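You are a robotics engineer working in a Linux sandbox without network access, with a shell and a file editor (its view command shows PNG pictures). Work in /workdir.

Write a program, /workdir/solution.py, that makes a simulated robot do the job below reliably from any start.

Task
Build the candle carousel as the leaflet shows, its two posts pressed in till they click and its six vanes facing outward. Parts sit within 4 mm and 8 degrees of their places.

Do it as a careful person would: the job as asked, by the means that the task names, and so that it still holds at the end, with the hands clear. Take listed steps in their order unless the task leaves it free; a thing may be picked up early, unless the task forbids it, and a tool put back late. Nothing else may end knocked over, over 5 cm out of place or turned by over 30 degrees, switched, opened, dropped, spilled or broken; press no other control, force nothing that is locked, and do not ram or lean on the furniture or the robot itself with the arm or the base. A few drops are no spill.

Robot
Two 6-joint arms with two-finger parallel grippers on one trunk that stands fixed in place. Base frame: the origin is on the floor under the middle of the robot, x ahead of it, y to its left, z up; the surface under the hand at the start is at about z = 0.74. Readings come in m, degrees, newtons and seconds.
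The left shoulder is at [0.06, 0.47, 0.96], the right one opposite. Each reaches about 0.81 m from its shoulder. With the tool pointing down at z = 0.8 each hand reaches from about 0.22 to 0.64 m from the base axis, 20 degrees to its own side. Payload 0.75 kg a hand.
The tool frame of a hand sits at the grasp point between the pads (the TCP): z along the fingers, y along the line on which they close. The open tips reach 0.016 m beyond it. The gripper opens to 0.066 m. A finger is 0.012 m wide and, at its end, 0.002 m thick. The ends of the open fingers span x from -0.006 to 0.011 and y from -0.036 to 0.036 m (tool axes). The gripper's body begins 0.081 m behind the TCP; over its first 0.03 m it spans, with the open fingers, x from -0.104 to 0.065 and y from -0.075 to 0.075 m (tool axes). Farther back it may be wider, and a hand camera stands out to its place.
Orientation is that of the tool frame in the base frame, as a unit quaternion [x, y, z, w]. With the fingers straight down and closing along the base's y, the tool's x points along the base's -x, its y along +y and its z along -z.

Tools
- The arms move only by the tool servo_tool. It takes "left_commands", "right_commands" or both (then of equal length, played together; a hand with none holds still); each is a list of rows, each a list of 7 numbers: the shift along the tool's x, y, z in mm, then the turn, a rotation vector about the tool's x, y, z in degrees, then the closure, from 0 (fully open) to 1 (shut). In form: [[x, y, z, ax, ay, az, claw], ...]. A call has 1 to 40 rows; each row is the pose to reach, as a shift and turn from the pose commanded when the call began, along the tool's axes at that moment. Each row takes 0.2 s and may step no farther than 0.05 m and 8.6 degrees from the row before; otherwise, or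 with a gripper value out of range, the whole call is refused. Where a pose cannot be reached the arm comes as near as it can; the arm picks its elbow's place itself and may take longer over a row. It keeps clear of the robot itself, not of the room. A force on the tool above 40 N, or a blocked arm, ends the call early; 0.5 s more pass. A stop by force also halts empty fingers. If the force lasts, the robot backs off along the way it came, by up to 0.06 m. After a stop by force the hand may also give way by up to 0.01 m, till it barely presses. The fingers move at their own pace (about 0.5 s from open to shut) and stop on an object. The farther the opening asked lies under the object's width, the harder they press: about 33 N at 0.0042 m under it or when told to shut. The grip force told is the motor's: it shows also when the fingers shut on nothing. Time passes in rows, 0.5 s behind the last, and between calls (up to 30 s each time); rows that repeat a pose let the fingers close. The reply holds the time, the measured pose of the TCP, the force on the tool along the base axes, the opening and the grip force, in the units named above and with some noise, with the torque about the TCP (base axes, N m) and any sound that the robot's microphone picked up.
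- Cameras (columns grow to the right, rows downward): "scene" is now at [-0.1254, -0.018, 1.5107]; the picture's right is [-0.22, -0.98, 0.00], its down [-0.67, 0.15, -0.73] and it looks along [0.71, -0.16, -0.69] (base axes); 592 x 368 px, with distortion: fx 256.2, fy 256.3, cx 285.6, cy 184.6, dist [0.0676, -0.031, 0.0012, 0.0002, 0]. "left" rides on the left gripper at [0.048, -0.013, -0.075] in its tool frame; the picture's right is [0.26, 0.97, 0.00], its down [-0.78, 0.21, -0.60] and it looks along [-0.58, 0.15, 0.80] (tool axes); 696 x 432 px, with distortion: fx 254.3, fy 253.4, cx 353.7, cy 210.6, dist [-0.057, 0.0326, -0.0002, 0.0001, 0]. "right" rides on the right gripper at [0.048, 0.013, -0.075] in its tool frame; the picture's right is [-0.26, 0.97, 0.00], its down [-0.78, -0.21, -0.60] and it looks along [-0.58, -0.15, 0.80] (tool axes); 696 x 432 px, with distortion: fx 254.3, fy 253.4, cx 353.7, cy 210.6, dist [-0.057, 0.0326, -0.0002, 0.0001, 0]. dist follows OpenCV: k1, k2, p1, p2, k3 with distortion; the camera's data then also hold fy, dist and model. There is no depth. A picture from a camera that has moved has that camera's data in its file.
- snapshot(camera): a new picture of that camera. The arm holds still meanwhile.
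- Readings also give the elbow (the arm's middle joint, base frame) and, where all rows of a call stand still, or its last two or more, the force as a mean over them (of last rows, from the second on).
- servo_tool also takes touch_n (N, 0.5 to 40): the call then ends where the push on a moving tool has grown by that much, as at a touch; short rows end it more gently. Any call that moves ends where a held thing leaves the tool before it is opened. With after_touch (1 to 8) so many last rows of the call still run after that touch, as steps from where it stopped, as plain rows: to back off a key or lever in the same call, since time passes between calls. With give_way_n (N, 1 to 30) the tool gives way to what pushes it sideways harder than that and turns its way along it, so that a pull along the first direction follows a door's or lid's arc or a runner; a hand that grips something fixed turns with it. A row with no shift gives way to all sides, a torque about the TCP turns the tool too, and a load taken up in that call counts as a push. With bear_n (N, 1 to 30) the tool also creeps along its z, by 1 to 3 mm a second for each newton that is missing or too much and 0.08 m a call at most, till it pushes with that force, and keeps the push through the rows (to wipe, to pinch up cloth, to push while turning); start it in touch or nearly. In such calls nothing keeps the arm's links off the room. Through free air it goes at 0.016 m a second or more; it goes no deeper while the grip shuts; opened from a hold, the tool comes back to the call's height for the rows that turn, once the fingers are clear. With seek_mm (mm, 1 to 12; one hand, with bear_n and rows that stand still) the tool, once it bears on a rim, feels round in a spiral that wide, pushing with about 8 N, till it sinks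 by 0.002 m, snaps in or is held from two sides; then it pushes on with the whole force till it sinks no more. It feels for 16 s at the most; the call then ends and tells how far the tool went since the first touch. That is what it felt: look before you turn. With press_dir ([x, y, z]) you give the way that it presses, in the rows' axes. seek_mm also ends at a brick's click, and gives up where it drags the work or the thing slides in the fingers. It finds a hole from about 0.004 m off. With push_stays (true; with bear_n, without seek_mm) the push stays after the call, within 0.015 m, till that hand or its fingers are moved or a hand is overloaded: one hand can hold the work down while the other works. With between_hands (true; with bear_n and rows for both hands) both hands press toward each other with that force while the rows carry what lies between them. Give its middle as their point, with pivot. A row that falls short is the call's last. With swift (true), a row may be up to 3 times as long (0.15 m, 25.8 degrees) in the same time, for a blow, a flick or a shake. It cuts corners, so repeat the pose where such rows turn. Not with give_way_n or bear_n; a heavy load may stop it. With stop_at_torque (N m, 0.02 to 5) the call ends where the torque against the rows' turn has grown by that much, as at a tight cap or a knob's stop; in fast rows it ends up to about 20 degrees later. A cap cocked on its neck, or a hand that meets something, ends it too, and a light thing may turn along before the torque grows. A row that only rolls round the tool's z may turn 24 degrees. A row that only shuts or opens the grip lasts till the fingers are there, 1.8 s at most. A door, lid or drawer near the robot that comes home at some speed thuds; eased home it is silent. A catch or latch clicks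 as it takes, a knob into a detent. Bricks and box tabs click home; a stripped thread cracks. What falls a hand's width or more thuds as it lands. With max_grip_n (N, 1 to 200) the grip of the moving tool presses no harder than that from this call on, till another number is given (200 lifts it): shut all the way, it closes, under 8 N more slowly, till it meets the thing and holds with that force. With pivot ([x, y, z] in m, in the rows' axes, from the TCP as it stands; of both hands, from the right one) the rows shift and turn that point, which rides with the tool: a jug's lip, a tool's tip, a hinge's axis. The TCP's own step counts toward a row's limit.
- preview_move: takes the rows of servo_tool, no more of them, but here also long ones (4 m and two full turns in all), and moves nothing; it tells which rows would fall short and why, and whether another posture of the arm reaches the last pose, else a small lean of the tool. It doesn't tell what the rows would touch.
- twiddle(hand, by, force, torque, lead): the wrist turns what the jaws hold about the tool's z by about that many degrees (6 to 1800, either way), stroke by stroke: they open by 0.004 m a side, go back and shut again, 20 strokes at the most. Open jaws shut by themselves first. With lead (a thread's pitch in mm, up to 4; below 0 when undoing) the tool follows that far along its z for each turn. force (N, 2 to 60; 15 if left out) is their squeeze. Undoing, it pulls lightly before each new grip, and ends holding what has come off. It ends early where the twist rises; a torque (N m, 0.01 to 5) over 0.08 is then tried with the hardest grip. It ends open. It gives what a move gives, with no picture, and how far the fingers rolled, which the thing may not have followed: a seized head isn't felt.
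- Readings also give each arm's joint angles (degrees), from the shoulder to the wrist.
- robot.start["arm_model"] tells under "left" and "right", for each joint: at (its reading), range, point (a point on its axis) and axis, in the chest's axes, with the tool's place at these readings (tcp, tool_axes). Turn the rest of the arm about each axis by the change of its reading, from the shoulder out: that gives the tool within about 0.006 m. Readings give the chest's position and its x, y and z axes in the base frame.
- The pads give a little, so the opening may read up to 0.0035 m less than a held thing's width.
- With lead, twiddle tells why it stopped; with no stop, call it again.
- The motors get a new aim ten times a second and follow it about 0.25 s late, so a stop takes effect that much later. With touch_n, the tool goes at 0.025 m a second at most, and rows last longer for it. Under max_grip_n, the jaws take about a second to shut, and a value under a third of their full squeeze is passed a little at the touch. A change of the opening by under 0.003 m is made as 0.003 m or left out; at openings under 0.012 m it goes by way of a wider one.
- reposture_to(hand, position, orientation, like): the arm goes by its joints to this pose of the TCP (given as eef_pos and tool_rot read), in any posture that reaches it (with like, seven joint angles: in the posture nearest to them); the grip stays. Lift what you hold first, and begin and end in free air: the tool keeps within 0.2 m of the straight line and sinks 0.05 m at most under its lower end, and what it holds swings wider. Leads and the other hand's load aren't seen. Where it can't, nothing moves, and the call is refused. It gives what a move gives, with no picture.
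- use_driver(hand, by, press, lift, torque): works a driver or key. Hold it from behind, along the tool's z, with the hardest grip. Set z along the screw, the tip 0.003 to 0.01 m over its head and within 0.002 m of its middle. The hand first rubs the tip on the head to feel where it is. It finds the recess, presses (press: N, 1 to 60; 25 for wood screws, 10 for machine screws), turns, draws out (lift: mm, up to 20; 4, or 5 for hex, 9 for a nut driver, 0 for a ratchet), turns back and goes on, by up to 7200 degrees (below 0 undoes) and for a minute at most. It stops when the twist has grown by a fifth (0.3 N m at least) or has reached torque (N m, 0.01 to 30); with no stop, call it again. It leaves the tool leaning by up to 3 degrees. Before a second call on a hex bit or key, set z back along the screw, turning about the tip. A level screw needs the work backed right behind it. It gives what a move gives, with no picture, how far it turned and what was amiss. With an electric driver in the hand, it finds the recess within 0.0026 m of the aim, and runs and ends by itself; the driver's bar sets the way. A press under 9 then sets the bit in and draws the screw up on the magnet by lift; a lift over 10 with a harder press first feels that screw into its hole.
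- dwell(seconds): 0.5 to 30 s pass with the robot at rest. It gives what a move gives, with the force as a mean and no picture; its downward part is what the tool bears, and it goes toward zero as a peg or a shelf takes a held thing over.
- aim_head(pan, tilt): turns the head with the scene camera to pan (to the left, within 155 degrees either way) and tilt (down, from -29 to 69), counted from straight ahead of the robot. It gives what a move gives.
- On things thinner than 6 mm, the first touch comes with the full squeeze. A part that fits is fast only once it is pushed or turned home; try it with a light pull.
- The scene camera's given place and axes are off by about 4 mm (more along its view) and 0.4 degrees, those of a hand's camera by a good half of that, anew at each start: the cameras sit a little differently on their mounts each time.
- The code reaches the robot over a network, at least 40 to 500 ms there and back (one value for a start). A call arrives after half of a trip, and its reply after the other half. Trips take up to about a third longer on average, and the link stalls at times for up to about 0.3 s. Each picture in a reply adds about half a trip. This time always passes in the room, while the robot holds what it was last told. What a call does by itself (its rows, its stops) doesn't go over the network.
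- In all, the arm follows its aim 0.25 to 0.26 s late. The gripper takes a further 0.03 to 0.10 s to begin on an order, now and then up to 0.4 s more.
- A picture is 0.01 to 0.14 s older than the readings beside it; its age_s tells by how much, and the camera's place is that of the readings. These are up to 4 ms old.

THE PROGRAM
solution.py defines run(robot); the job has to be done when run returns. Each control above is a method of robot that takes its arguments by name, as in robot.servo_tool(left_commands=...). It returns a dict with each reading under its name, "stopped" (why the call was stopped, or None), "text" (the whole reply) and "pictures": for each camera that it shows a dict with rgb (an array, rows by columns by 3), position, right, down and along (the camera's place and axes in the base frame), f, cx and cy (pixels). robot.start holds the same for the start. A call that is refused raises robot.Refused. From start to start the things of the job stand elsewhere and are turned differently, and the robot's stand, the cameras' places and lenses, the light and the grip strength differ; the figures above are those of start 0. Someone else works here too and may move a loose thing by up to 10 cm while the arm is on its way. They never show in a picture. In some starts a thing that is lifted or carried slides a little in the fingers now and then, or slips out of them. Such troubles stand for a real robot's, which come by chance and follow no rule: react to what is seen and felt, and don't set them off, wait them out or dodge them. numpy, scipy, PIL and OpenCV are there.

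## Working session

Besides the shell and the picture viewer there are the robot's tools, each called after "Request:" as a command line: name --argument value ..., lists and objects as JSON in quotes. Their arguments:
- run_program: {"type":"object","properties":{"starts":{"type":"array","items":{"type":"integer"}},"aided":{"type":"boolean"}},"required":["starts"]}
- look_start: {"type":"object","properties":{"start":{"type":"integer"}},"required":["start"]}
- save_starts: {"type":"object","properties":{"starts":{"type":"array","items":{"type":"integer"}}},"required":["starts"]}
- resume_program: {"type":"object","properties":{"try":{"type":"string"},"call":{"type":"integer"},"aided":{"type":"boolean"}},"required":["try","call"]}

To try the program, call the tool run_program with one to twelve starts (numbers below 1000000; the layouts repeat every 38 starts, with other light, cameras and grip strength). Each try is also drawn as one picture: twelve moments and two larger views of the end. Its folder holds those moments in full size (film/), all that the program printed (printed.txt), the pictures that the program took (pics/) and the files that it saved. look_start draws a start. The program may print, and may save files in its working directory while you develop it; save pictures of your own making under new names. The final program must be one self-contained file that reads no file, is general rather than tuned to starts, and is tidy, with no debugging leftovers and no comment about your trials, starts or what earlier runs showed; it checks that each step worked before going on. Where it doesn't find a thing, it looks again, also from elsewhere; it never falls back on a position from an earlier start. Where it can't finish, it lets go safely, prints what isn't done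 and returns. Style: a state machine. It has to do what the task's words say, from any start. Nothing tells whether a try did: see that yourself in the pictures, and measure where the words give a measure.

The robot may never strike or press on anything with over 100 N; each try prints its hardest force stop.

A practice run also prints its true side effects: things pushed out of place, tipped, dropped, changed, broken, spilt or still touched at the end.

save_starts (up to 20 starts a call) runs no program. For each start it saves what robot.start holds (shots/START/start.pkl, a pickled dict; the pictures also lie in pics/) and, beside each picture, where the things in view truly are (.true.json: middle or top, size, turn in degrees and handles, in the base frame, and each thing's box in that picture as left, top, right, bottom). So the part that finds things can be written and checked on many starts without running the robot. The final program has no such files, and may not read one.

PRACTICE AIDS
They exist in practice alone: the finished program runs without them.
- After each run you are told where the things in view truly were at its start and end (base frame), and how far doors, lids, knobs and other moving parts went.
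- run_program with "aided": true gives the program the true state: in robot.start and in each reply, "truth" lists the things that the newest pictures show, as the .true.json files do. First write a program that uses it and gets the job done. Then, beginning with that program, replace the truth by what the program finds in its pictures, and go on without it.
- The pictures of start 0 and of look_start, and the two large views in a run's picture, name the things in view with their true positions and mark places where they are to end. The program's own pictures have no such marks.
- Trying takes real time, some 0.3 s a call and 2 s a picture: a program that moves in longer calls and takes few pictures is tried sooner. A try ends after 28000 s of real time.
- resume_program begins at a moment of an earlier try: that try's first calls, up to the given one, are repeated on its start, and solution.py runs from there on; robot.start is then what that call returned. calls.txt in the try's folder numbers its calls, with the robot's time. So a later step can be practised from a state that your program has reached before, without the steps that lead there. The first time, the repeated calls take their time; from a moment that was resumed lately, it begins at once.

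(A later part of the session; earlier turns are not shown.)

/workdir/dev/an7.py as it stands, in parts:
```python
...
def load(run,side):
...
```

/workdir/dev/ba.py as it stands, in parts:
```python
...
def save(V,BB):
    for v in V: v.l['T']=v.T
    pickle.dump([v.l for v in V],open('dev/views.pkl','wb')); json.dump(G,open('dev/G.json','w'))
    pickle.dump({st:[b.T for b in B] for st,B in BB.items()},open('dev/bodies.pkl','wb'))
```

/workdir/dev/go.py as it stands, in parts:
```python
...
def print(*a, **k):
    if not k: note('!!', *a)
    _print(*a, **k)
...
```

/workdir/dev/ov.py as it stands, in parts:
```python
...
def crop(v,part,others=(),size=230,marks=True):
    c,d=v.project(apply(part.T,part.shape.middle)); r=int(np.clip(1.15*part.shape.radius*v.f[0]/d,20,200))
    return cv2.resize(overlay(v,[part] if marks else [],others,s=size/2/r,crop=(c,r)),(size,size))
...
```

Request:
run_program --starts '[304,306,313,314,316,320,323,330,335,337]' --aided false

```text
start 304: the program ran to its end; ended at 2076 s after 1231 calls; force stops 0; side effects: none; picture: runs/040_start304/film.png
truly, at the start (base frame, m): red tealight middle [0.34, -0.117, 0.757], turned -122.0 degrees; red tealight middle [0.314, 0.007, 0.757], turned -6.0 degrees; red tealight middle [0.34, 0.222, 0.757], turned -90.0 degrees; red tealight middle [0.338, 0.283, 0.757], turned -96.0 degrees; carousel rotor middle [0.492, 0.284, 0.829], turned 26.0 degrees; little tree middle [0.58, 0.157, 0.784], turned -90.0 degrees; little tree middle [0.58, 0.107, 0.784], turned -90.0 degrees; bridge bar middle [0.59, -0.283, 0.765], turned -90.0 degrees; vane hub middle [0.439, 0.127, 0.768], turned 90.0 degrees; carousel vane middle [0.371, -0.208, 0.767], turned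 0.0 degrees; carousel vane middle [0.29, -0.362, 0.754], turned 102.0 degrees; carousel vane middle [0.396, -0.378, 0.761], turned -104.0 degrees; carousel vane middle [0.309, -0.053, 0.754], turned -177.0 degrees; carousel vane middle [0.525, -0.261, 0.761], turned -34.0 degrees; carousel vane middle [0.464, -0.375, 0.761], turned 135.0 degrees; carousel post middle [0.58, 0.262, 0.817], turned -90.0 degrees
truly, at the end (base frame, m): red tealight middle [0.431, -0.087, 0.77], turned -135.0 degrees; red tealight middle [0.432, -0.006, 0.77], turned -23.0 degrees; red tealight middle [0.549, -0.008, 0.77], turned 178.0 degrees; red tealight middle [0.546, -0.089, 0.77], turned -150.0 degrees; carousel rotor middle [0.489, -0.048, 0.833], turned -92.0 degrees; little tree middle [0.488, -0.076, 0.798], turned -27.0 degrees; little tree middle [0.49, -0.019, 0.798], turned -154.0 degrees; bridge bar middle [0.489, -0.048, 0.876], turned -91.0 degrees; vane hub middle [0.488, -0.048, 0.911], turned -31.0 degrees; carousel vane middle [0.431, -0.079, 0.909], turned -151.0 degrees; carousel vane middle [0.486, -0.112, 0.909], turned -91.0 degrees; carousel vane middle [0.544, -0.017, 0.911], turned 29.0 degrees; carousel vane middle [0.543, -0.081, 0.91], turned -31.0 degrees; carousel vane middle [0.489, 0.016, 0.911], turned 89.0 degrees; carousel vane middle [0.433, -0.015, 0.91], turned 149.0 degrees; carousel post middle [0.491, 0.024, 0.819], turned -91.0 degrees
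build_in: the left arm is at the end of its reach
The carousel is built.

start 306: the program ran to its end; ended at 2608 s after 1352 calls; force stops 0; side effects: none; picture: runs/040_start306/film.png
truly, at the start (base frame, m): red tealight middle [0.316, 0.1, 0.757], turned 141.0 degrees; red tealight middle [0.302, 0.312, 0.757], turned 93.0 degrees; red tealight middle [0.363, 0.353, 0.757], turned -139.0 degrees; red tealight middle [0.584, 0.408, 0.753], turned -7.0 degrees; carousel rotor middle [0.475, 0.332, 0.829], turned -90.0 degrees; little tree middle [0.58, 0.257, 0.784], turned -90.0 degrees; little tree middle [0.58, 0.207, 0.784], turned -90.0 degrees; bridge bar middle [0.59, -0.183, 0.765], turned -90.0 degrees; vane hub middle [0.495, 0.217, 0.768], turned -90.0 degrees; carousel vane middle [0.333, -0.315, 0.753], turned -2.0 degrees; carousel vane middle [0.385, -0.153, 0.761], turned 99.0 degrees; carousel vane middle [0.323, 0.01, 0.761], turned -67.0 degrees; carousel vane middle [0.486, -0.108, 0.767], turned 0.0 degrees; carousel vane middle [0.51, -0.186, 0.761], turned 100.0 degrees; carousel vane middle [0.529, -0.332, 0.749], turned -18.0 degrees; carousel post middle [0.58, 0.362, 0.817], turned -90.0 degrees
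truly, at the end (base frame, m): red tealight middle [0.426, 0.075, 0.77], turned 148.0 degrees; red tealight middle [0.542, -0.006, 0.77], turned -17.0 degrees; red tealight middle [0.425, -0.005, 0.77], turned 106.0 degrees; red tealight middle [0.542, 0.074, 0.77], turned 5.0 degrees; carousel rotor middle [0.483, 0.035, 0.833], turned 90.0 degrees; little tree middle [0.483, 0.006, 0.798], turned -21.0 degrees; little tree middle [0.484, 0.064, 0.798], turned -166.0 degrees; bridge bar middle [0.483, 0.035, 0.876], turned -91.0 degrees; vane hub middle [0.482, 0.036, 0.911], turned -91.0 degrees; carousel vane middle [0.537, 0.003, 0.911], turned -31.0 degrees; carousel vane middle [0.427, 0.068, 0.909], turned 149.0 degrees; carousel vane middle [0.426, 0.004, 0.909], turned -151.0 degrees; carousel vane middle [0.538, 0.067, 0.911], turned 29.0 degrees; carousel vane middle [0.483, 0.1, 0.91], turned 89.0 degrees; carousel vane middle [0.481, -0.029, 0.91], turned -91.0 degrees; carousel post middle [0.483, -0.037, 0.819], turned 154.0 degrees
click: a post did not click
build_in: a vane does not find its way in
The carousel is built.

start 313: the program ran to its end; ended at 2755 s after 1387 calls; force stops 0; side effects: none; picture: runs/040_start313/film.png
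truly, at the start (base frame, m): red tealight middle [0.34, 0.002, 0.757], turned -21.0 degrees; red tealight middle [0.309, 0.261, 0.748], turned 93.0 degrees; red tealight middle [0.304, 0.201, 0.757], turned -71.0 degrees; red tealight middle [0.681, 0.152, 0.757], turned -39.0 degrees; carousel rotor middle [0.475, 0.182, 0.829], turned -90.0 degrees; little tree middle [0.58, 0.107, 0.784], turned -90.0 degrees; little tree middle [0.58, 0.057, 0.784], turned -90.0 degrees; bridge bar middle [0.59, -0.333, 0.765], turned -90.0 degrees; vane hub middle [0.435, 0.069, 0.768], turned 152.0 degrees; carousel vane middle [0.491, -0.468, 0.754], turned -60.0 degrees; carousel vane middle [0.42, -0.265, 0.763], turned -54.0 degrees; carousel vane middle [0.322, -0.192, 0.761], turned 114.0 degrees; carousel vane middle [0.527, -0.225, 0.761], turned -5.0 degrees; carousel vane middle [0.515, -0.326, 0.761], turned 13.0 degrees; carousel vane middle [0.4, -0.472, 0.75], turned 14.0 degrees; carousel post middle [0.58, 0.212, 0.817], turned -90.0 degrees
truly, at the end (base frame, m): red tealight middle [0.434, -0.146, 0.77], turned -36.0 degrees; red tealight middle [0.55, -0.149, 0.77], turned 10.0 degrees; red tealight middle [0.435, -0.065, 0.77], turned -171.0 degrees; red tealight middle [0.552, -0.068, 0.77], turned -75.0 degrees; carousel rotor middle [0.492, -0.107, 0.833], turned 87.0 degrees; little tree middle [0.494, -0.078, 0.798], turned -146.0 degrees; little tree middle [0.491, -0.136, 0.798], turned -27.0 degrees; bridge bar middle [0.493, -0.107, 0.876], turned -91.0 degrees; vane hub middle [0.491, -0.107, 0.911], turned 149.0 degrees; carousel vane middle [0.547, -0.139, 0.911], turned -31.0 degrees; carousel vane middle [0.49, -0.171, 0.91], turned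 -91.0 degrees; carousel vane middle [0.435, -0.138, 0.909], turned -151.0 degrees; carousel vane middle [0.436, -0.074, 0.909], turned 149.0 degrees; carousel vane middle [0.492, -0.042, 0.91], turned 89.0 degrees; carousel vane middle [0.547, -0.075, 0.911], turned 29.0 degrees; carousel post middle [0.492, -0.179, 0.819], turned 103.0 degrees
build_in: the left arm is at the end of its reach
fetch: a vane is not where it was
fetch: a vane escaped the fingers
The carousel is built.

start 314: the program ran to its end; ended at 2229 s after 1266 calls; force stops 0; side effects: none; picture: runs/040_start314/film.png
truly, at the start (base frame, m): red tealight middle [0.361, 0.196, 0.756], turned 130.0 degrees; red tealight middle [0.316, 0.026, 0.757], turned 136.0 degrees; red tealight middle [0.407, 0.055, 0.757], turned -48.0 degrees; red tealight middle [0.32, -0.195, 0.757], turned 18.0 degrees; carousel rotor middle [0.669, 0.152, 0.829], turned -103.0 degrees; little tree middle [0.58, 0.057, 0.784], turned -90.0 degrees; little tree middle [0.58, 0.007, 0.784], turned -90.0 degrees; bridge bar middle [0.59, -0.383, 0.765], turned -90.0 degrees; vane hub middle [0.495, 0.017, 0.768], turned -90.0 degrees; carousel vane middle [0.313, -0.291, 0.761], turned -95.0 degrees; carousel vane middle [0.342, -0.381, 0.761], turned -31.0 degrees; carousel vane middle [0.408, -0.488, 0.761], turned -29.0 degrees; carousel vane middle [0.49, -0.301, 0.758], turned 79.0 degrees; carousel vane middle [0.673, -0.436, 0.761], turned -49.0 degrees; carousel vane middle [0.428, -0.406, 0.772], turned 2.0 degrees; carousel post middle [0.58, 0.162, 0.817], turned -90.0 degrees
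truly, at the end (base frame, m): red tealight middle [0.424, -0.198, 0.77], turned -169.0 degrees; red tealight middle [0.541, -0.202, 0.77], turned 97.0 degrees; red tealight middle [0.543, -0.12, 0.77], turned -71.0 degrees; red tealight middle [0.426, -0.118, 0.77], turned 14.0 degrees; carousel rotor middle [0.484, -0.159, 0.833], turned 85.0 degrees; little tree middle [0.481, -0.188, 0.798], turned 21.0 degrees; little tree middle [0.486, -0.13, 0.798], turned 171.0 degrees; bridge bar middle [0.483, -0.159, 0.876], turned -91.0 degrees; vane hub middle [0.484, -0.158, 0.911], turned 29.0 degrees; carousel vane middle [0.485, -0.094, 0.91], turned 89.0 degrees; carousel vane middle [0.482, -0.223, 0.91], turned -91.0 degrees; carousel vane middle [0.427, -0.189, 0.91], turned -151.0 degrees; carousel vane middle [0.539, -0.192, 0.91], turned -31.0 degrees; carousel vane middle [0.54, -0.127, 0.91], turned 29.0 degrees; carousel vane middle [0.429, -0.125, 0.91], turned 149.0 degrees; carousel post middle [0.482, -0.232, 0.819], turned -150.0 degrees
build_in: a tree does not find its way in
The carousel is built.

start 316: the program ran to its end; ended at 2310 s after 1456 calls; force stops 0; side effects: none; picture: runs/040_start316/film.png
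truly, at the start (base frame, m): red tealight middle [0.344, 0.107, 0.757], turned 139.0 degrees; red tealight middle [0.395, 0.223, 0.757], turned -104.0 degrees; red tealight middle [0.313, 0.02, 0.757], turned 94.0 degrees; red tealight middle [0.33, 0.313, 0.757], turned 89.0 degrees; carousel rotor middle [0.469, 0.391, 0.829], turned 98.0 degrees; little tree middle [0.58, 0.257, 0.784], turned -90.0 degrees; little tree middle [0.58, 0.207, 0.784], turned -90.0 degrees; bridge bar middle [0.59, -0.183, 0.765], turned -90.0 degrees; vane hub middle [0.495, 0.217, 0.768], turned -90.0 degrees; carousel vane middle [0.549, -0.308, 0.761], turned -20.0 degrees; carousel vane middle [0.371, -0.173, 0.767], turned 0.0 degrees; carousel vane middle [0.309, -0.312, 0.755], turned -128.0 degrees; carousel vane middle [0.306, -0.072, 0.761], turned -90.0 degrees; carousel vane middle [0.651, -0.245, 0.761], turned 160.0 degrees; carousel vane middle [0.49, -0.262, 0.761], turned -179.0 degrees; carousel post middle [0.58, 0.362, 0.817], turned -90.0 degrees
truly, at the end (base frame, m): red tealight middle [0.425, 0.08, 0.77], turned 141.0 degrees; red tealight middle [0.54, 0.08, 0.77], turned -49.0 degrees; red tealight middle [0.424, 0.0, 0.77], turned 97.0 degrees; red tealight middle [0.54, -0.001, 0.77], turned -171.0 degrees; carousel rotor middle [0.483, 0.04, 0.833], turned -89.0 degrees; little tree middle [0.484, 0.011, 0.798], turned 5.0 degrees; little tree middle [0.482, 0.069, 0.798], turned -160.0 degrees; bridge bar middle [0.483, 0.039, 0.876], turned -90.0 degrees; vane hub middle [0.485, 0.039, 0.911], turned -90.0 degrees; carousel vane middle [0.485, 0.103, 0.91], turned 90.0 degrees; carousel vane middle [0.429, 0.007, 0.911], turned -150.0 degrees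; carousel vane middle [0.429, 0.072, 0.911], turned 150.0 degrees; carousel vane middle [0.485, -0.025, 0.91], turned -90.0 degrees; carousel vane middle [0.54, 0.071, 0.909], turned 30.0 degrees; carousel vane middle [0.54, 0.007, 0.909], turned -30.0 degrees; carousel post middle [0.482, -0.032, 0.819], turned -121.0 degrees
build_in: a post does not find its way in
build_in: a bridge does not find its way in
build_in: the place for a bridge has moved
build_in: a vane sticks on its way in
The carousel is built.

start 320: the program ran to its end; ended at 3572 s after 2120 calls; force stops 0; side effects: none; picture: runs/040_start320/film.png
truly, at the start (base frame, m): red tealight middle [0.315, 0.409, 0.753], turned -55.0 degrees; red tealight middle [0.335, 0.247, 0.757], turned -90.0 degrees; red tealight middle [0.505, 0.265, 0.757], turned 17.0 degrees; red tealight middle [0.684, 0.31, 0.757], turned -90.0 degrees; carousel rotor middle [0.491, 0.38, 0.829], turned -112.0 degrees; little tree middle [0.58, 0.257, 0.784], turned -90.0 degrees; little tree middle [0.58, 0.207, 0.784], turned -90.0 degrees; bridge bar middle [0.59, -0.183, 0.765], turned -90.0 degrees; vane hub middle [0.418, 0.25, 0.768], turned -83.0 degrees; carousel vane middle [0.659, -0.22, 0.761], turned 11.0 degrees; carousel vane middle [0.371, -0.173, 0.767], turned 0.0 degrees; carousel vane middle [0.334, -0.326, 0.756], turned -96.0 degrees; carousel vane middle [0.486, -0.108, 0.767], turned 0.0 degrees; carousel vane middle [0.467, -0.194, 0.765], turned 154.0 degrees; carousel vane middle [0.456, -0.331, 0.754], turned 180.0 degrees; carousel post middle [0.58, 0.362, 0.817], turned -90.0 degrees
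truly, at the end (base frame, m): red tealight middle [0.423, 0.002, 0.77], turned 141.0 degrees; red tealight middle [0.425, 0.083, 0.77], turned -100.0 degrees; red tealight middle [0.542, 0.081, 0.77], turned -78.0 degrees; red tealight middle [0.54, 0.0, 0.77], turned -135.0 degrees; carousel rotor middle [0.483, 0.041, 0.833], turned 92.0 degrees; little tree middle [0.482, 0.071, 0.798], turned -134.0 degrees; little tree middle [0.484, 0.013, 0.798], turned -2.0 degrees; bridge bar middle [0.483, 0.041, 0.876], turned -91.0 degrees; vane hub middle [0.484, 0.041, 0.911], turned -31.0 degrees; carousel vane middle [0.428, 0.074, 0.911], turned 149.0 degrees; carousel vane middle [0.427, 0.009, 0.91], turned -151.0 degrees; carousel vane middle [0.54, 0.072, 0.91], turned 29.0 degrees; carousel vane middle [0.538, 0.007, 0.909], turned -31.0 degrees; carousel vane middle [0.482, -0.024, 0.909], turned -91.0 degrees; carousel vane middle [0.485, 0.105, 0.911], turned 89.0 degrees; carousel post middle [0.484, 0.114, 0.819], turned -76.0 degrees
fetch: the left arm is at the end of its reach
build_in: a bridge does not find its way in
build_in: something is in the right hand's way
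build_in: a bridge does not find its way in
build_in: something is in the left hand's way
build_in: the left arm is at the end of its reach
build_in: a bridge does not find its way in
build_in: something is in the left hand's way
build_in: the left arm is at the end of its reach
fetch: a vane is not where it was
fetch: a vane is not where it was
The carousel is built.

start 323: the program ran to its end; ended at 3635 s after 1669 calls; force stops 0; side effects: carousel rotor on the floor; picture: runs/040_start323/film.png
truly, at the start (base frame, m): red tealight middle [0.33, 0.26, 0.757], turned 103.0 degrees; red tealight middle [0.357, 0.178, 0.757], turned 11.0 degrees; red tealight middle [0.343, 0.354, 0.753], turned -138.0 degrees; red tealight middle [0.328, 0.036, 0.757], turned 48.0 degrees; carousel rotor middle [0.468, 0.393, 0.814], turned -114.0 degrees; little tree middle [0.58, 0.207, 0.784], turned -90.0 degrees; little tree middle [0.58, 0.157, 0.784], turned -90.0 degrees; bridge bar middle [0.59, -0.233, 0.765], turned -90.0 degrees; vane hub middle [0.479, 0.189, 0.768], turned -13.0 degrees; carousel vane middle [0.406, -0.36, 0.756], turned 172.0 degrees; carousel vane middle [0.438, -0.254, 0.765], turned -79.0 degrees; carousel vane middle [0.342, -0.378, 0.756], turned -97.0 degrees; carousel vane middle [0.657, -0.314, 0.761], turned -111.0 degrees; carousel vane middle [0.331, -0.08, 0.761], turned -137.0 degrees; carousel vane middle [0.501, -0.312, 0.761], turned 118.0 degrees; carousel post middle [0.58, 0.312, 0.817], turned -90.0 degrees
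truly, at the end (base frame, m): red tealight middle [0.551, 0.017, 0.77], turned -150.0 degrees; red tealight middle [0.547, -0.064, 0.77], turned 3.0 degrees; red tealight middle [0.431, -0.06, 0.77], turned 75.0 degrees; red tealight middle [0.434, 0.022, 0.77], turned 47.0 degrees; little tree middle [0.58, 0.207, 0.784], turned -90.0 degrees; little tree middle [0.58, 0.157, 0.784], turned -90.0 degrees; bridge bar middle [0.59, -0.233, 0.765], turned -90.0 degrees; vane hub middle [0.479, 0.189, 0.768], turned -14.0 degrees; carousel vane middle [0.406, -0.36, 0.756], turned 171.0 degrees; carousel vane middle [0.438, -0.254, 0.765], turned -79.0 degrees; carousel vane middle [0.342, -0.378, 0.756], turned -97.0 degrees; carousel vane middle [0.657, -0.314, 0.761], turned -111.0 degrees; carousel vane middle [0.331, -0.08, 0.761], turned -137.0 degrees; carousel vane middle [0.501, -0.312, 0.761], turned 118.0 degrees; carousel post middle [0.494, 0.051, 0.819], turned -122.0 degrees; carousel post middle [0.487, -0.093, 0.819], turned -60.0 degrees
fetch: a tealight escaped the fingers
build_in: a tealight does not find its way in
take_stock: a rotor is not found
take_stock: a rotor is not found
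take_stock: a rotor is not found
take_stock: a rotor is not found
take_stock: a rotor is not found
take_stock: a rotor is not found
take_stock: a rotor is not found
take_stock: a rotor is not found
take_stock: a rotor is not found
take_stock: a rotor is not found
take_stock: a rotor is not found
take_stock: a rotor is not found
take_stock: a rotor is not found
take_stock: a rotor is not found
take_stock: a rotor is not found
take_stock: a rotor is not found
take_stock: a rotor is not found
Not done: rotor (1 missing), tree (2 missing), bridge (1 missing), hub (1 missing), vane (6 missing)

start 330: the program ran to its end; ended at 3643 s after 1824 calls; force stops 0; side effects: none; picture: runs/040_start330/film.png
truly, at the start (base frame, m): red tealight middle [0.31, -0.078, 0.757], turned -94.0 degrees; red tealight middle [0.298, 0.081, 0.757], turned 8.0 degrees; red tealight middle [0.643, 0.131, 0.757], turned 62.0 degrees; red tealight middle [0.356, 0.029, 0.757], turned 90.0 degrees; carousel rotor middle [0.458, 0.186, 0.829], turned 47.0 degrees; little tree middle [0.58, 0.057, 0.784], turned -90.0 degrees; little tree middle [0.58, 0.007, 0.784], turned -90.0 degrees; bridge bar middle [0.59, -0.383, 0.765], turned -90.0 degrees; vane hub middle [0.498, 0.033, 0.768], turned -93.0 degrees; carousel vane middle [0.371, -0.308, 0.767], turned 0.0 degrees; carousel vane middle [0.409, -0.545, 0.752], turned -29.0 degrees; carousel vane middle [0.376, -0.411, 0.758], turned 79.0 degrees; carousel vane middle [0.32, -0.175, 0.761], turned 97.0 degrees; carousel vane middle [0.486, -0.373, 0.767], turned 0.0 degrees; carousel vane middle [0.494, -0.49, 0.761], turned -111.0 degrees; carousel post middle [0.58, 0.162, 0.817], turned -90.0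 degrees
truly, at the end (base frame, m): red tealight middle [0.423, -0.116, 0.77], turned -103.0 degrees; red tealight middle [0.538, -0.116, 0.77], turned -9.0 degrees; red tealight middle [0.422, -0.197, 0.77], turned 75.0 degrees; red tealight middle [0.539, -0.198, 0.77], turned 56.0 degrees; carousel rotor middle [0.481, -0.157, 0.833], turned 89.0 degrees; little tree middle [0.48, -0.186, 0.798], turned 28.0 degrees; little tree middle [0.481, -0.128, 0.798], turned 163.0 degrees; bridge bar middle [0.481, -0.157, 0.876], turned -90.0 degrees; vane hub middle [0.482, -0.156, 0.911], turned 90.0 degrees; carousel vane middle [0.537, -0.188, 0.91], turned -30.0 degrees; carousel vane middle [0.481, -0.22, 0.911], turned -90.0 degrees; carousel vane middle [0.426, -0.123, 0.91], turned 150.0 degrees; carousel vane middle [0.538, -0.124, 0.909], turned 30.0 degrees; carousel vane middle [0.426, -0.188, 0.911], turned -150.0 degrees; carousel vane middle [0.482, -0.091, 0.909], turned 90.0 degrees; carousel post middle [0.48, -0.229, 0.819], turned -167.0 degrees
click: a post did not click
build_in: a tree sticks on its way in
fetch: a vane is not where it was
deliver: the fingers missed a vane
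deliver: the fingers missed a vane
deliver: the fingers missed a vane
deliver: the fingers missed a vane
deliver: the fingers missed a vane
deliver: the fingers missed a vane
deliver: the fingers missed a vane
deliver: the fingers missed a vane
deliver: the fingers missed a vane
deliver: the fingers missed a vane
deliver: the fingers missed a vane
build_in: a vane did not stay where it was put
fetch: a vane escaped the fingers
fetch: a vane cannot be made out in the fingers
The carousel is built.

start 335: the program ran to its end; ended at 2794 s after 1457 calls; force stops 0; side effects: none; picture: runs/040_start335/film.png
truly, at the start (base frame, m): red tealight middle [0.292, 0.067, 0.757], turned 148.0 degrees; red tealight middle [0.291, 0.148, 0.757], turned 116.0 degrees; red tealight middle [0.602, 0.354, 0.753], turned 139.0 degrees; red tealight middle [0.282, 0.242, 0.757], turned 179.0 degrees; carousel rotor middle [0.386, 0.298, 0.829], turned -54.0 degrees; little tree middle [0.53, 0.207, 0.784], turned -90.0 degrees; little tree middle [0.53, 0.157, 0.784], turned -90.0 degrees; bridge bar middle [0.54, -0.233, 0.765], turned -90.0 degrees; vane hub middle [0.445, 0.167, 0.768], turned -90.0 degrees; carousel vane middle [0.471, -0.351, 0.754], turned -119.0 degrees; carousel vane middle [0.281, -0.216, 0.763], turned -58.0 degrees; carousel vane middle [0.321, -0.288, 0.767], turned 0.0 degrees; carousel vane middle [0.398, -0.174, 0.763], turned -24.0 degrees; carousel vane middle [0.262, -0.02, 0.761], turned 139.0 degrees; carousel vane middle [0.383, -0.381, 0.749], turned -24.0 degrees; carousel post middle [0.53, 0.312, 0.817], turned -90.0 degrees
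truly, at the end (base frame, m): red tealight middle [0.374, 0.034, 0.77], turned 157.0 degrees; red tealight middle [0.49, 0.033, 0.77], turned -159.0 degrees; red tealight middle [0.373, -0.047, 0.77], turned 38.0 degrees; red tealight middle [0.49, -0.048, 0.77], turned 25.0 degrees; carousel rotor middle [0.432, -0.006, 0.833], turned 94.0 degrees; little tree middle [0.43, 0.022, 0.798], turned -154.0 degrees; little tree middle [0.434, -0.036, 0.798], turned 19.0 degrees; bridge bar middle [0.431, -0.006, 0.876], turned -90.0 degrees; vane hub middle [0.432, -0.006, 0.911], turned -151.0 degrees; carousel vane middle [0.433, 0.059, 0.909], turned 89.0 degrees; carousel vane middle [0.488, -0.039, 0.91], turned -31.0 degrees; carousel vane middle [0.376, -0.037, 0.911], turned -151.0 degrees; carousel vane middle [0.488, 0.026, 0.909], turned 29.0 degrees; carousel vane middle [0.377, 0.027, 0.91], turned 149.0 degrees; carousel vane middle [0.432, -0.07, 0.91], turned -91.0 degrees; carousel post middle [0.431, -0.079, 0.819], turned 103.0 degrees
build_in: a post does not find its way in
click: a post did not click
fetch: a rotor is not where it was
build_in: a vane does not find its way in
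build_in: a vane does not find its way in
The carousel is built.

start 337: the program ran to its end; ended at 2029 s after 1266 calls; force stops 0; side effects: none; picture: runs/040_start337/film.png
truly, at the start (base frame, m): red tealight middle [0.298, 0.137, 0.757], turned -177.0 degrees; red tealight middle [0.31, -0.06, 0.757], turned 166.0 degrees; red tealight middle [0.39, 0.326, 0.757], turned 153.0 degrees; red tealight middle [0.325, 0.345, 0.757], turned -3.0 degrees; carousel rotor middle [0.475, 0.332, 0.829], turned -90.0 degrees; little tree middle [0.58, 0.257, 0.784], turned -90.0 degrees; little tree middle [0.58, 0.207, 0.784], turned -90.0 degrees; bridge bar middle [0.59, -0.183, 0.765], turned -90.0 degrees; vane hub middle [0.495, 0.217, 0.768], turned -90.0 degrees; carousel vane middle [0.327, 0.096, 0.761], turned -10.0 degrees; carousel vane middle [0.403, -0.23, 0.761], turned -104.0 degrees; carousel vane middle [0.547, -0.332, 0.75], turned -15.0 degrees; carousel vane middle [0.396, -0.326, 0.759], turned -154.0 degrees; carousel vane middle [0.328, -0.142, 0.764], turned -19.0 degrees; carousel vane middle [0.53, -0.195, 0.761], turned -136.0 degrees; carousel post middle [0.58, 0.362, 0.817], turned -90.0 degrees
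truly, at the end (base frame, m): red tealight middle [0.538, 0.084, 0.77], turned -112.0 degrees; red tealight middle [0.419, 0.006, 0.77], turned 178.0 degrees; red tealight middle [0.535, 0.003, 0.77], turned 20.0 degrees; red tealight middle [0.422, 0.087, 0.77], turned -107.0 degrees; carousel rotor middle [0.479, 0.045, 0.833], turned 86.0 degrees; little tree middle [0.481, 0.074, 0.798], turned 175.0 degrees; little tree middle [0.476, 0.016, 0.798], turned -4.0 degrees; bridge bar middle [0.478, 0.046, 0.876], turned -91.0 degrees; vane hub middle [0.479, 0.046, 0.911], turned -91.0 degrees; carousel vane middle [0.423, 0.015, 0.911], turned -151.0 degrees; carousel vane middle [0.535, 0.077, 0.909], turned 29.0 degrees; carousel vane middle [0.477, -0.019, 0.91], turned -91.0 degrees; carousel vane middle [0.424, 0.079, 0.91], turned 149.0 degrees; carousel vane middle [0.534, 0.012, 0.91], turned -31.0 degrees; carousel vane middle [0.48, 0.11, 0.91], turned 89.0 degrees; carousel post middle [0.477, -0.027, 0.819], turned 177.0 degrees
build_in: a tealight sticks on its way in
build_in: a post does not find its way in
The carousel is built.
```

```bash
cd /workdir; ls runs | tail -14; ls runs/040_start323 runs/040_start323/film; ls runs/040_start323/pics | head -100 | tr '\n' ' '; cat runs/040_start323/printed.txt | head -40
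```

```text
039_start252
039_start256
039_start30
039_start66
040_start304
040_start306
040_start313
040_start314
040_start316
040_start320
040_start323
040_start330
040_start335
040_start337
runs/040_start323:
calls.txt
film
film.png
pics
printed.txt
solution.py

runs/040_start323/film:
00_0s.png
01_54s.png
02_207s.png
03_325s.png
04_501s.png
05_769s.png
06_1177s.png
07_1501s.png
08_1861s.png
09_2297s.png
10_3158s.png
11_3635s.png
000_left.json 000_left.png 000_right.json 000_right.png 000_scene.json 000_scene.png 005_scene.json 005_scene.png 009_left.json 009_left.png 011_left.json 011_left.png 014_left.json 014_left.png 017_left.json 017_left.png 019_left.json 019_left.png 022_left.json 022_left.png 024_left.json 024_left.png 027_left.json 027_left.png 029_left.json 029_left.png 034_right.json 034_right.png 037_right.json 037_right.png 039_right.json 039_right.png 042_right.json 042_right.png 044_right.json 044_right.png 047_right.json 047_right.png 049_right.json 049_right.png 052_right.json 052_right.png 054_right.json 054_right.png 059_left.json 059_left.png 062_left.json 062_left.png 064_left.json 064_left.png 067_left.json 067_left.png 072_right.json 072_right.png 074_right.json 074_right.png 076_right.json 076_right.png 079_right.json 079_right.png 084_left.json 084_left.png 088_left.json 088_left.png 092_left.json 092_left.png 1002_right.json 1002_right.png 1004_right.json 1004_right.png 1006_right.json 1006_right.png 1008_right.json 1008_right.png 100_right.json 100_right.png 1010_right.json 1010_right.png 1012_right.json 1012_right.png 1014_right.json 1014_right.png 1016_right.json 1016_right.png 1018_right.json 1018_right.png 101_left.json 101_left.png 1022_left.json 1022_left.png 1024_left.json 1024_left.png 1026_left.json 1026_left.png 1028_left.json 1028_left.png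 1032_right.json 1032_right.png 1034_right.json 1034_right.png fetch: a tealight escaped the fingers
build_in: a tealight does not find its way in
take_stock: a rotor is not found
take_stock: a rotor is not found
take_stock: a rotor is not found
take_stock: a rotor is not found
take_stock: a rotor is not found
take_stock: a rotor is not found
take_stock: a rotor is not found
take_stock: a rotor is not found
take_stock: a rotor is not found
take_stock: a rotor is not found
take_stock: a rotor is not found
take_stock: a rotor is not found
take_stock: a rotor is not found
take_stock: a rotor is not found
take_stock: a rotor is not found
take_stock: a rotor is not found
take_stock: a rotor is not found
Not done: rotor (1 missing), tree (2 missing), bridge (1 missing), hub (1 missing), vane (6 missing)
```

View /workdir/runs/040_start323/film.png

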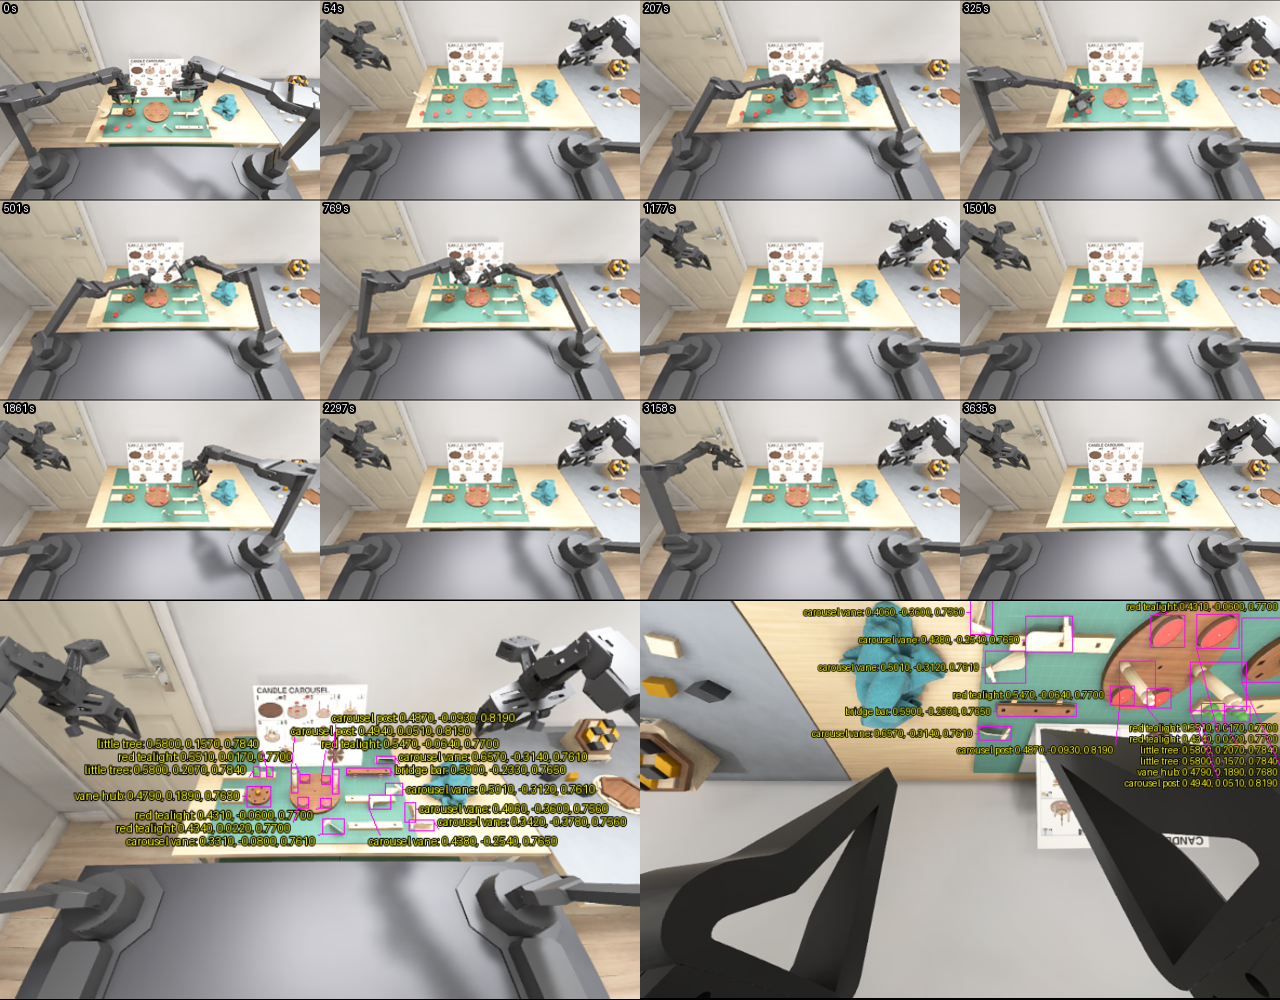

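```bash
cd /workdir/runs/040_start323; python - <<'E'
from PIL import Image, ImageDraw
import glob
fs=sorted(glob.glob('film/*.png'))[:6]
W=Image.new('RGB',(3*520,2*400))
for i,f in enumerate(fs):
    im=Image.open(f).convert('RGB'); 
    if i==0: print(im.size)
    c=im.crop((150,130,280,230+0)).resize((520,400),Image.LANCZOS)
    ImageDraw.Draw(c).text((4,4),f,fill=(0,0,255))
    W.paste(c,((i%3)*520,(i//3)*400))
W.save('/tmp/m323.png')
E
sed -n 1,12p calls.txt | cut -c1-200; ls pics | grep png | sort -n | head -90 | tr '\n' ' '
```

```text
(640, 400)
1 2.8 s servo_tool
2 5.6 s servo_tool
3 6.8 s aim_head
4 6.8 s snapshot
5 9.7 s servo_tool
6 14.5 s servo_tool
7 14.6 s snapshot
8 19.3 s servo_tool
9 19.4 s snapshot
10 22.1 s servo_tool
11 22.2 s snapshot
12 28.0 s servo_tool
000_left.png 000_right.png 000_scene.png 005_scene.png 009_left.png 011_left.png 014_left.png 017_left.png 019_left.png 022_left.png 024_left.png 027_left.png 029_left.png 034_right.png 037_right.png 039_right.png 042_right.png 044_right.png 047_right.png 049_right.png 052_right.png 054_right.png 059_left.png 062_left.png 064_left.png 067_left.png 072_right.png 074_right.png 076_right.png 079_right.png 084_left.png 088_left.png 092_left.png 100_right.png 101_left.png 109_right.png 110_left.png 114_left.png 115_right.png 120_left.png 124_left.png 128_left.png 135_right.png 136_left.png 148_right.png 149_left.png 158_right.png 159_left.png 169_right.png 170_left.png 174_right.png 175_left.png 180_left.png 181_right.png 185_left.png 193_left.png 198_left.png 210_left.png 212_left.png 214_left.png 217_left.png 220_left.png 227_left.png 231_left.png 238_right.png 239_left.png 247_right.png 248_left.png 251_right.png 252_left.png 255_right.png 256_left.png 260_right.png 261_left.png 273_right.png 274_left.png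 282_right.png 283_left.png 287_right.png 288_left.png 291_right.png 292_left.png 296_right.png 297_left.png 307_right.png 308_left.png 312_right.png 313_left.png 317_right.png 318_left.png 
```

View /tmp/m323.png

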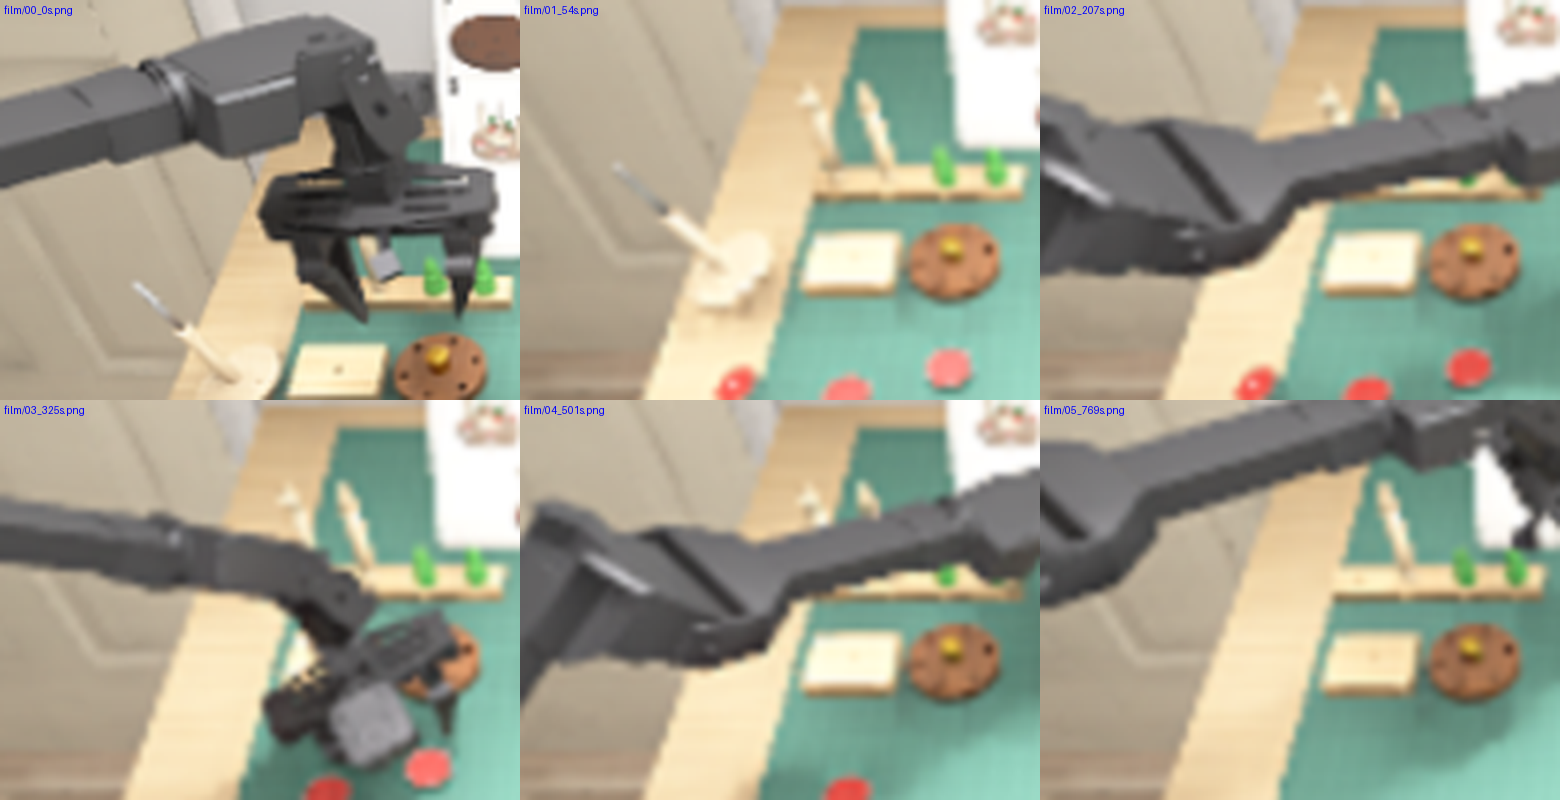

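```bash
cd /workdir/runs/040_start323; awk '$1<=135' calls.txt | awk '{printf "%s:%s:%s  ", $1,$2,substr($4,1,4)}'; echo; python - <<'E'
from PIL import Image, ImageDraw
import json
fs=['000_left','009_left','011_left','014_left','017_left','019_left','022_left','024_left','027_left','029_left','059_left','062_left','064_left','067_left','084_left','088_left']
W=Image.new('RGB',(4*464,4*288))
for i,f in enumerate(fs):
    im=Image.open('pics/'+f+'.png').convert('RGB').resize((464,288),Image.LANCZOS)
    j=json.load(open('pics/'+f+'.json'))
    ImageDraw.Draw(im).text((4,4),f+' '+str([round(v,3) for v in j.get('position',[])]),fill=(0,0,255))
    W.paste(im,((i%4)*464,(i//4)*288))
W.save('/tmp/m323b.png')
E
```

```text
1:2.8:serv  2:5.6:serv  3:6.8:aim_  4:6.8:snap  5:9.7:serv  6:14.5:serv  7:14.6:snap  8:19.3:serv  9:19.4:snap  10:22.1:serv  11:22.2:snap  12:28.0:serv  13:28.1:snap  14:31.2:serv  15:31.3:snap  16:35.8:serv  17:35.9:snap  18:40.4:serv  19:40.5:snap  20:43.4:serv  21:43.5:snap  22:48.1:serv  23:48.2:snap  24:53.6:serv  25:54.6:serv  26:57.4:serv  27:57.5:snap  28:60.4:serv  29:60.5:snap  30:63.4:serv  31:63.5:snap  32:67.5:serv  33:67.5:snap  34:72.0:serv  35:72.1:snap  36:76.0:serv  37:76.0:snap  38:79.0:serv  39:79.1:snap  40:82.0:serv  41:82.1:snap  42:85.7:serv  43:85.8:snap  44:119.2:serv  45:120.2:serv  46:123.9:serv  47:124.0:snap  48:127.4:serv  49:127.5:snap  50:131.7:serv  51:131.8:snap  52:135.0:serv  53:135.1:snap  54:138.2:serv  55:139.2:serv  56:143.2:serv  57:143.3:snap  58:146.5:serv  59:146.6:snap  60:150.7:serv  61:150.8:snap  62:154.4:serv  63:154.5:snap  64:182.5:serv  65:183.6:serv  66:187.4:serv  67:187.5:snap  68:189.2:serv  69:190.4:serv  70:191.4:serv  71:191.5:snap  72:194.6:serv  73:196.4:serv  74:196.5:snap  75:198.9:serv  76:200.7:serv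  77:201.7:serv  78:202.7:serv  79:207.4:serv  80:208.4:serv  81:208.5:snap  82:208.9:snap  83:211.3:serv  84:212.2:serv  85:214.4:serv  86:215.5:serv  87:217.7:serv  88:218.7:serv  89:218.8:snap  90:219.0:snap  91:220.2:serv  92:221.4:serv  93:223.2:serv  94:223.2:snap  95:223.5:snap  96:229.3:serv  97:230.6:serv  98:236.0:serv  99:236.1:snap  100:238.1:serv  101:239.3:serv  102:240.3:serv  103:240.4:snap  104:243.7:serv  105:245.5:serv  106:245.6:snap  107:253.2:serv  108:255.0:serv  109:256.0:serv  110:260.9:serv  111:261.9:serv  112:262.0:snap  113:262.2:snap  114:264.6:serv  115:265.6:serv  116:266.6:serv  117:268.8:serv  118:269.8:serv  119:272.0:serv  120:273.0:serv  121:274.0:serv  122:275.2:serv  123:276.2:serv  124:276.3:snap  125:276.5:snap  126:278.9:serv  127:279.9:serv  128:282.1:serv  129:283.2:serv  130:285.4:serv  131:286.4:serv  132:287.6:serv  133:288.6:serv  134:288.7:snap  135:288.9:snap  
```

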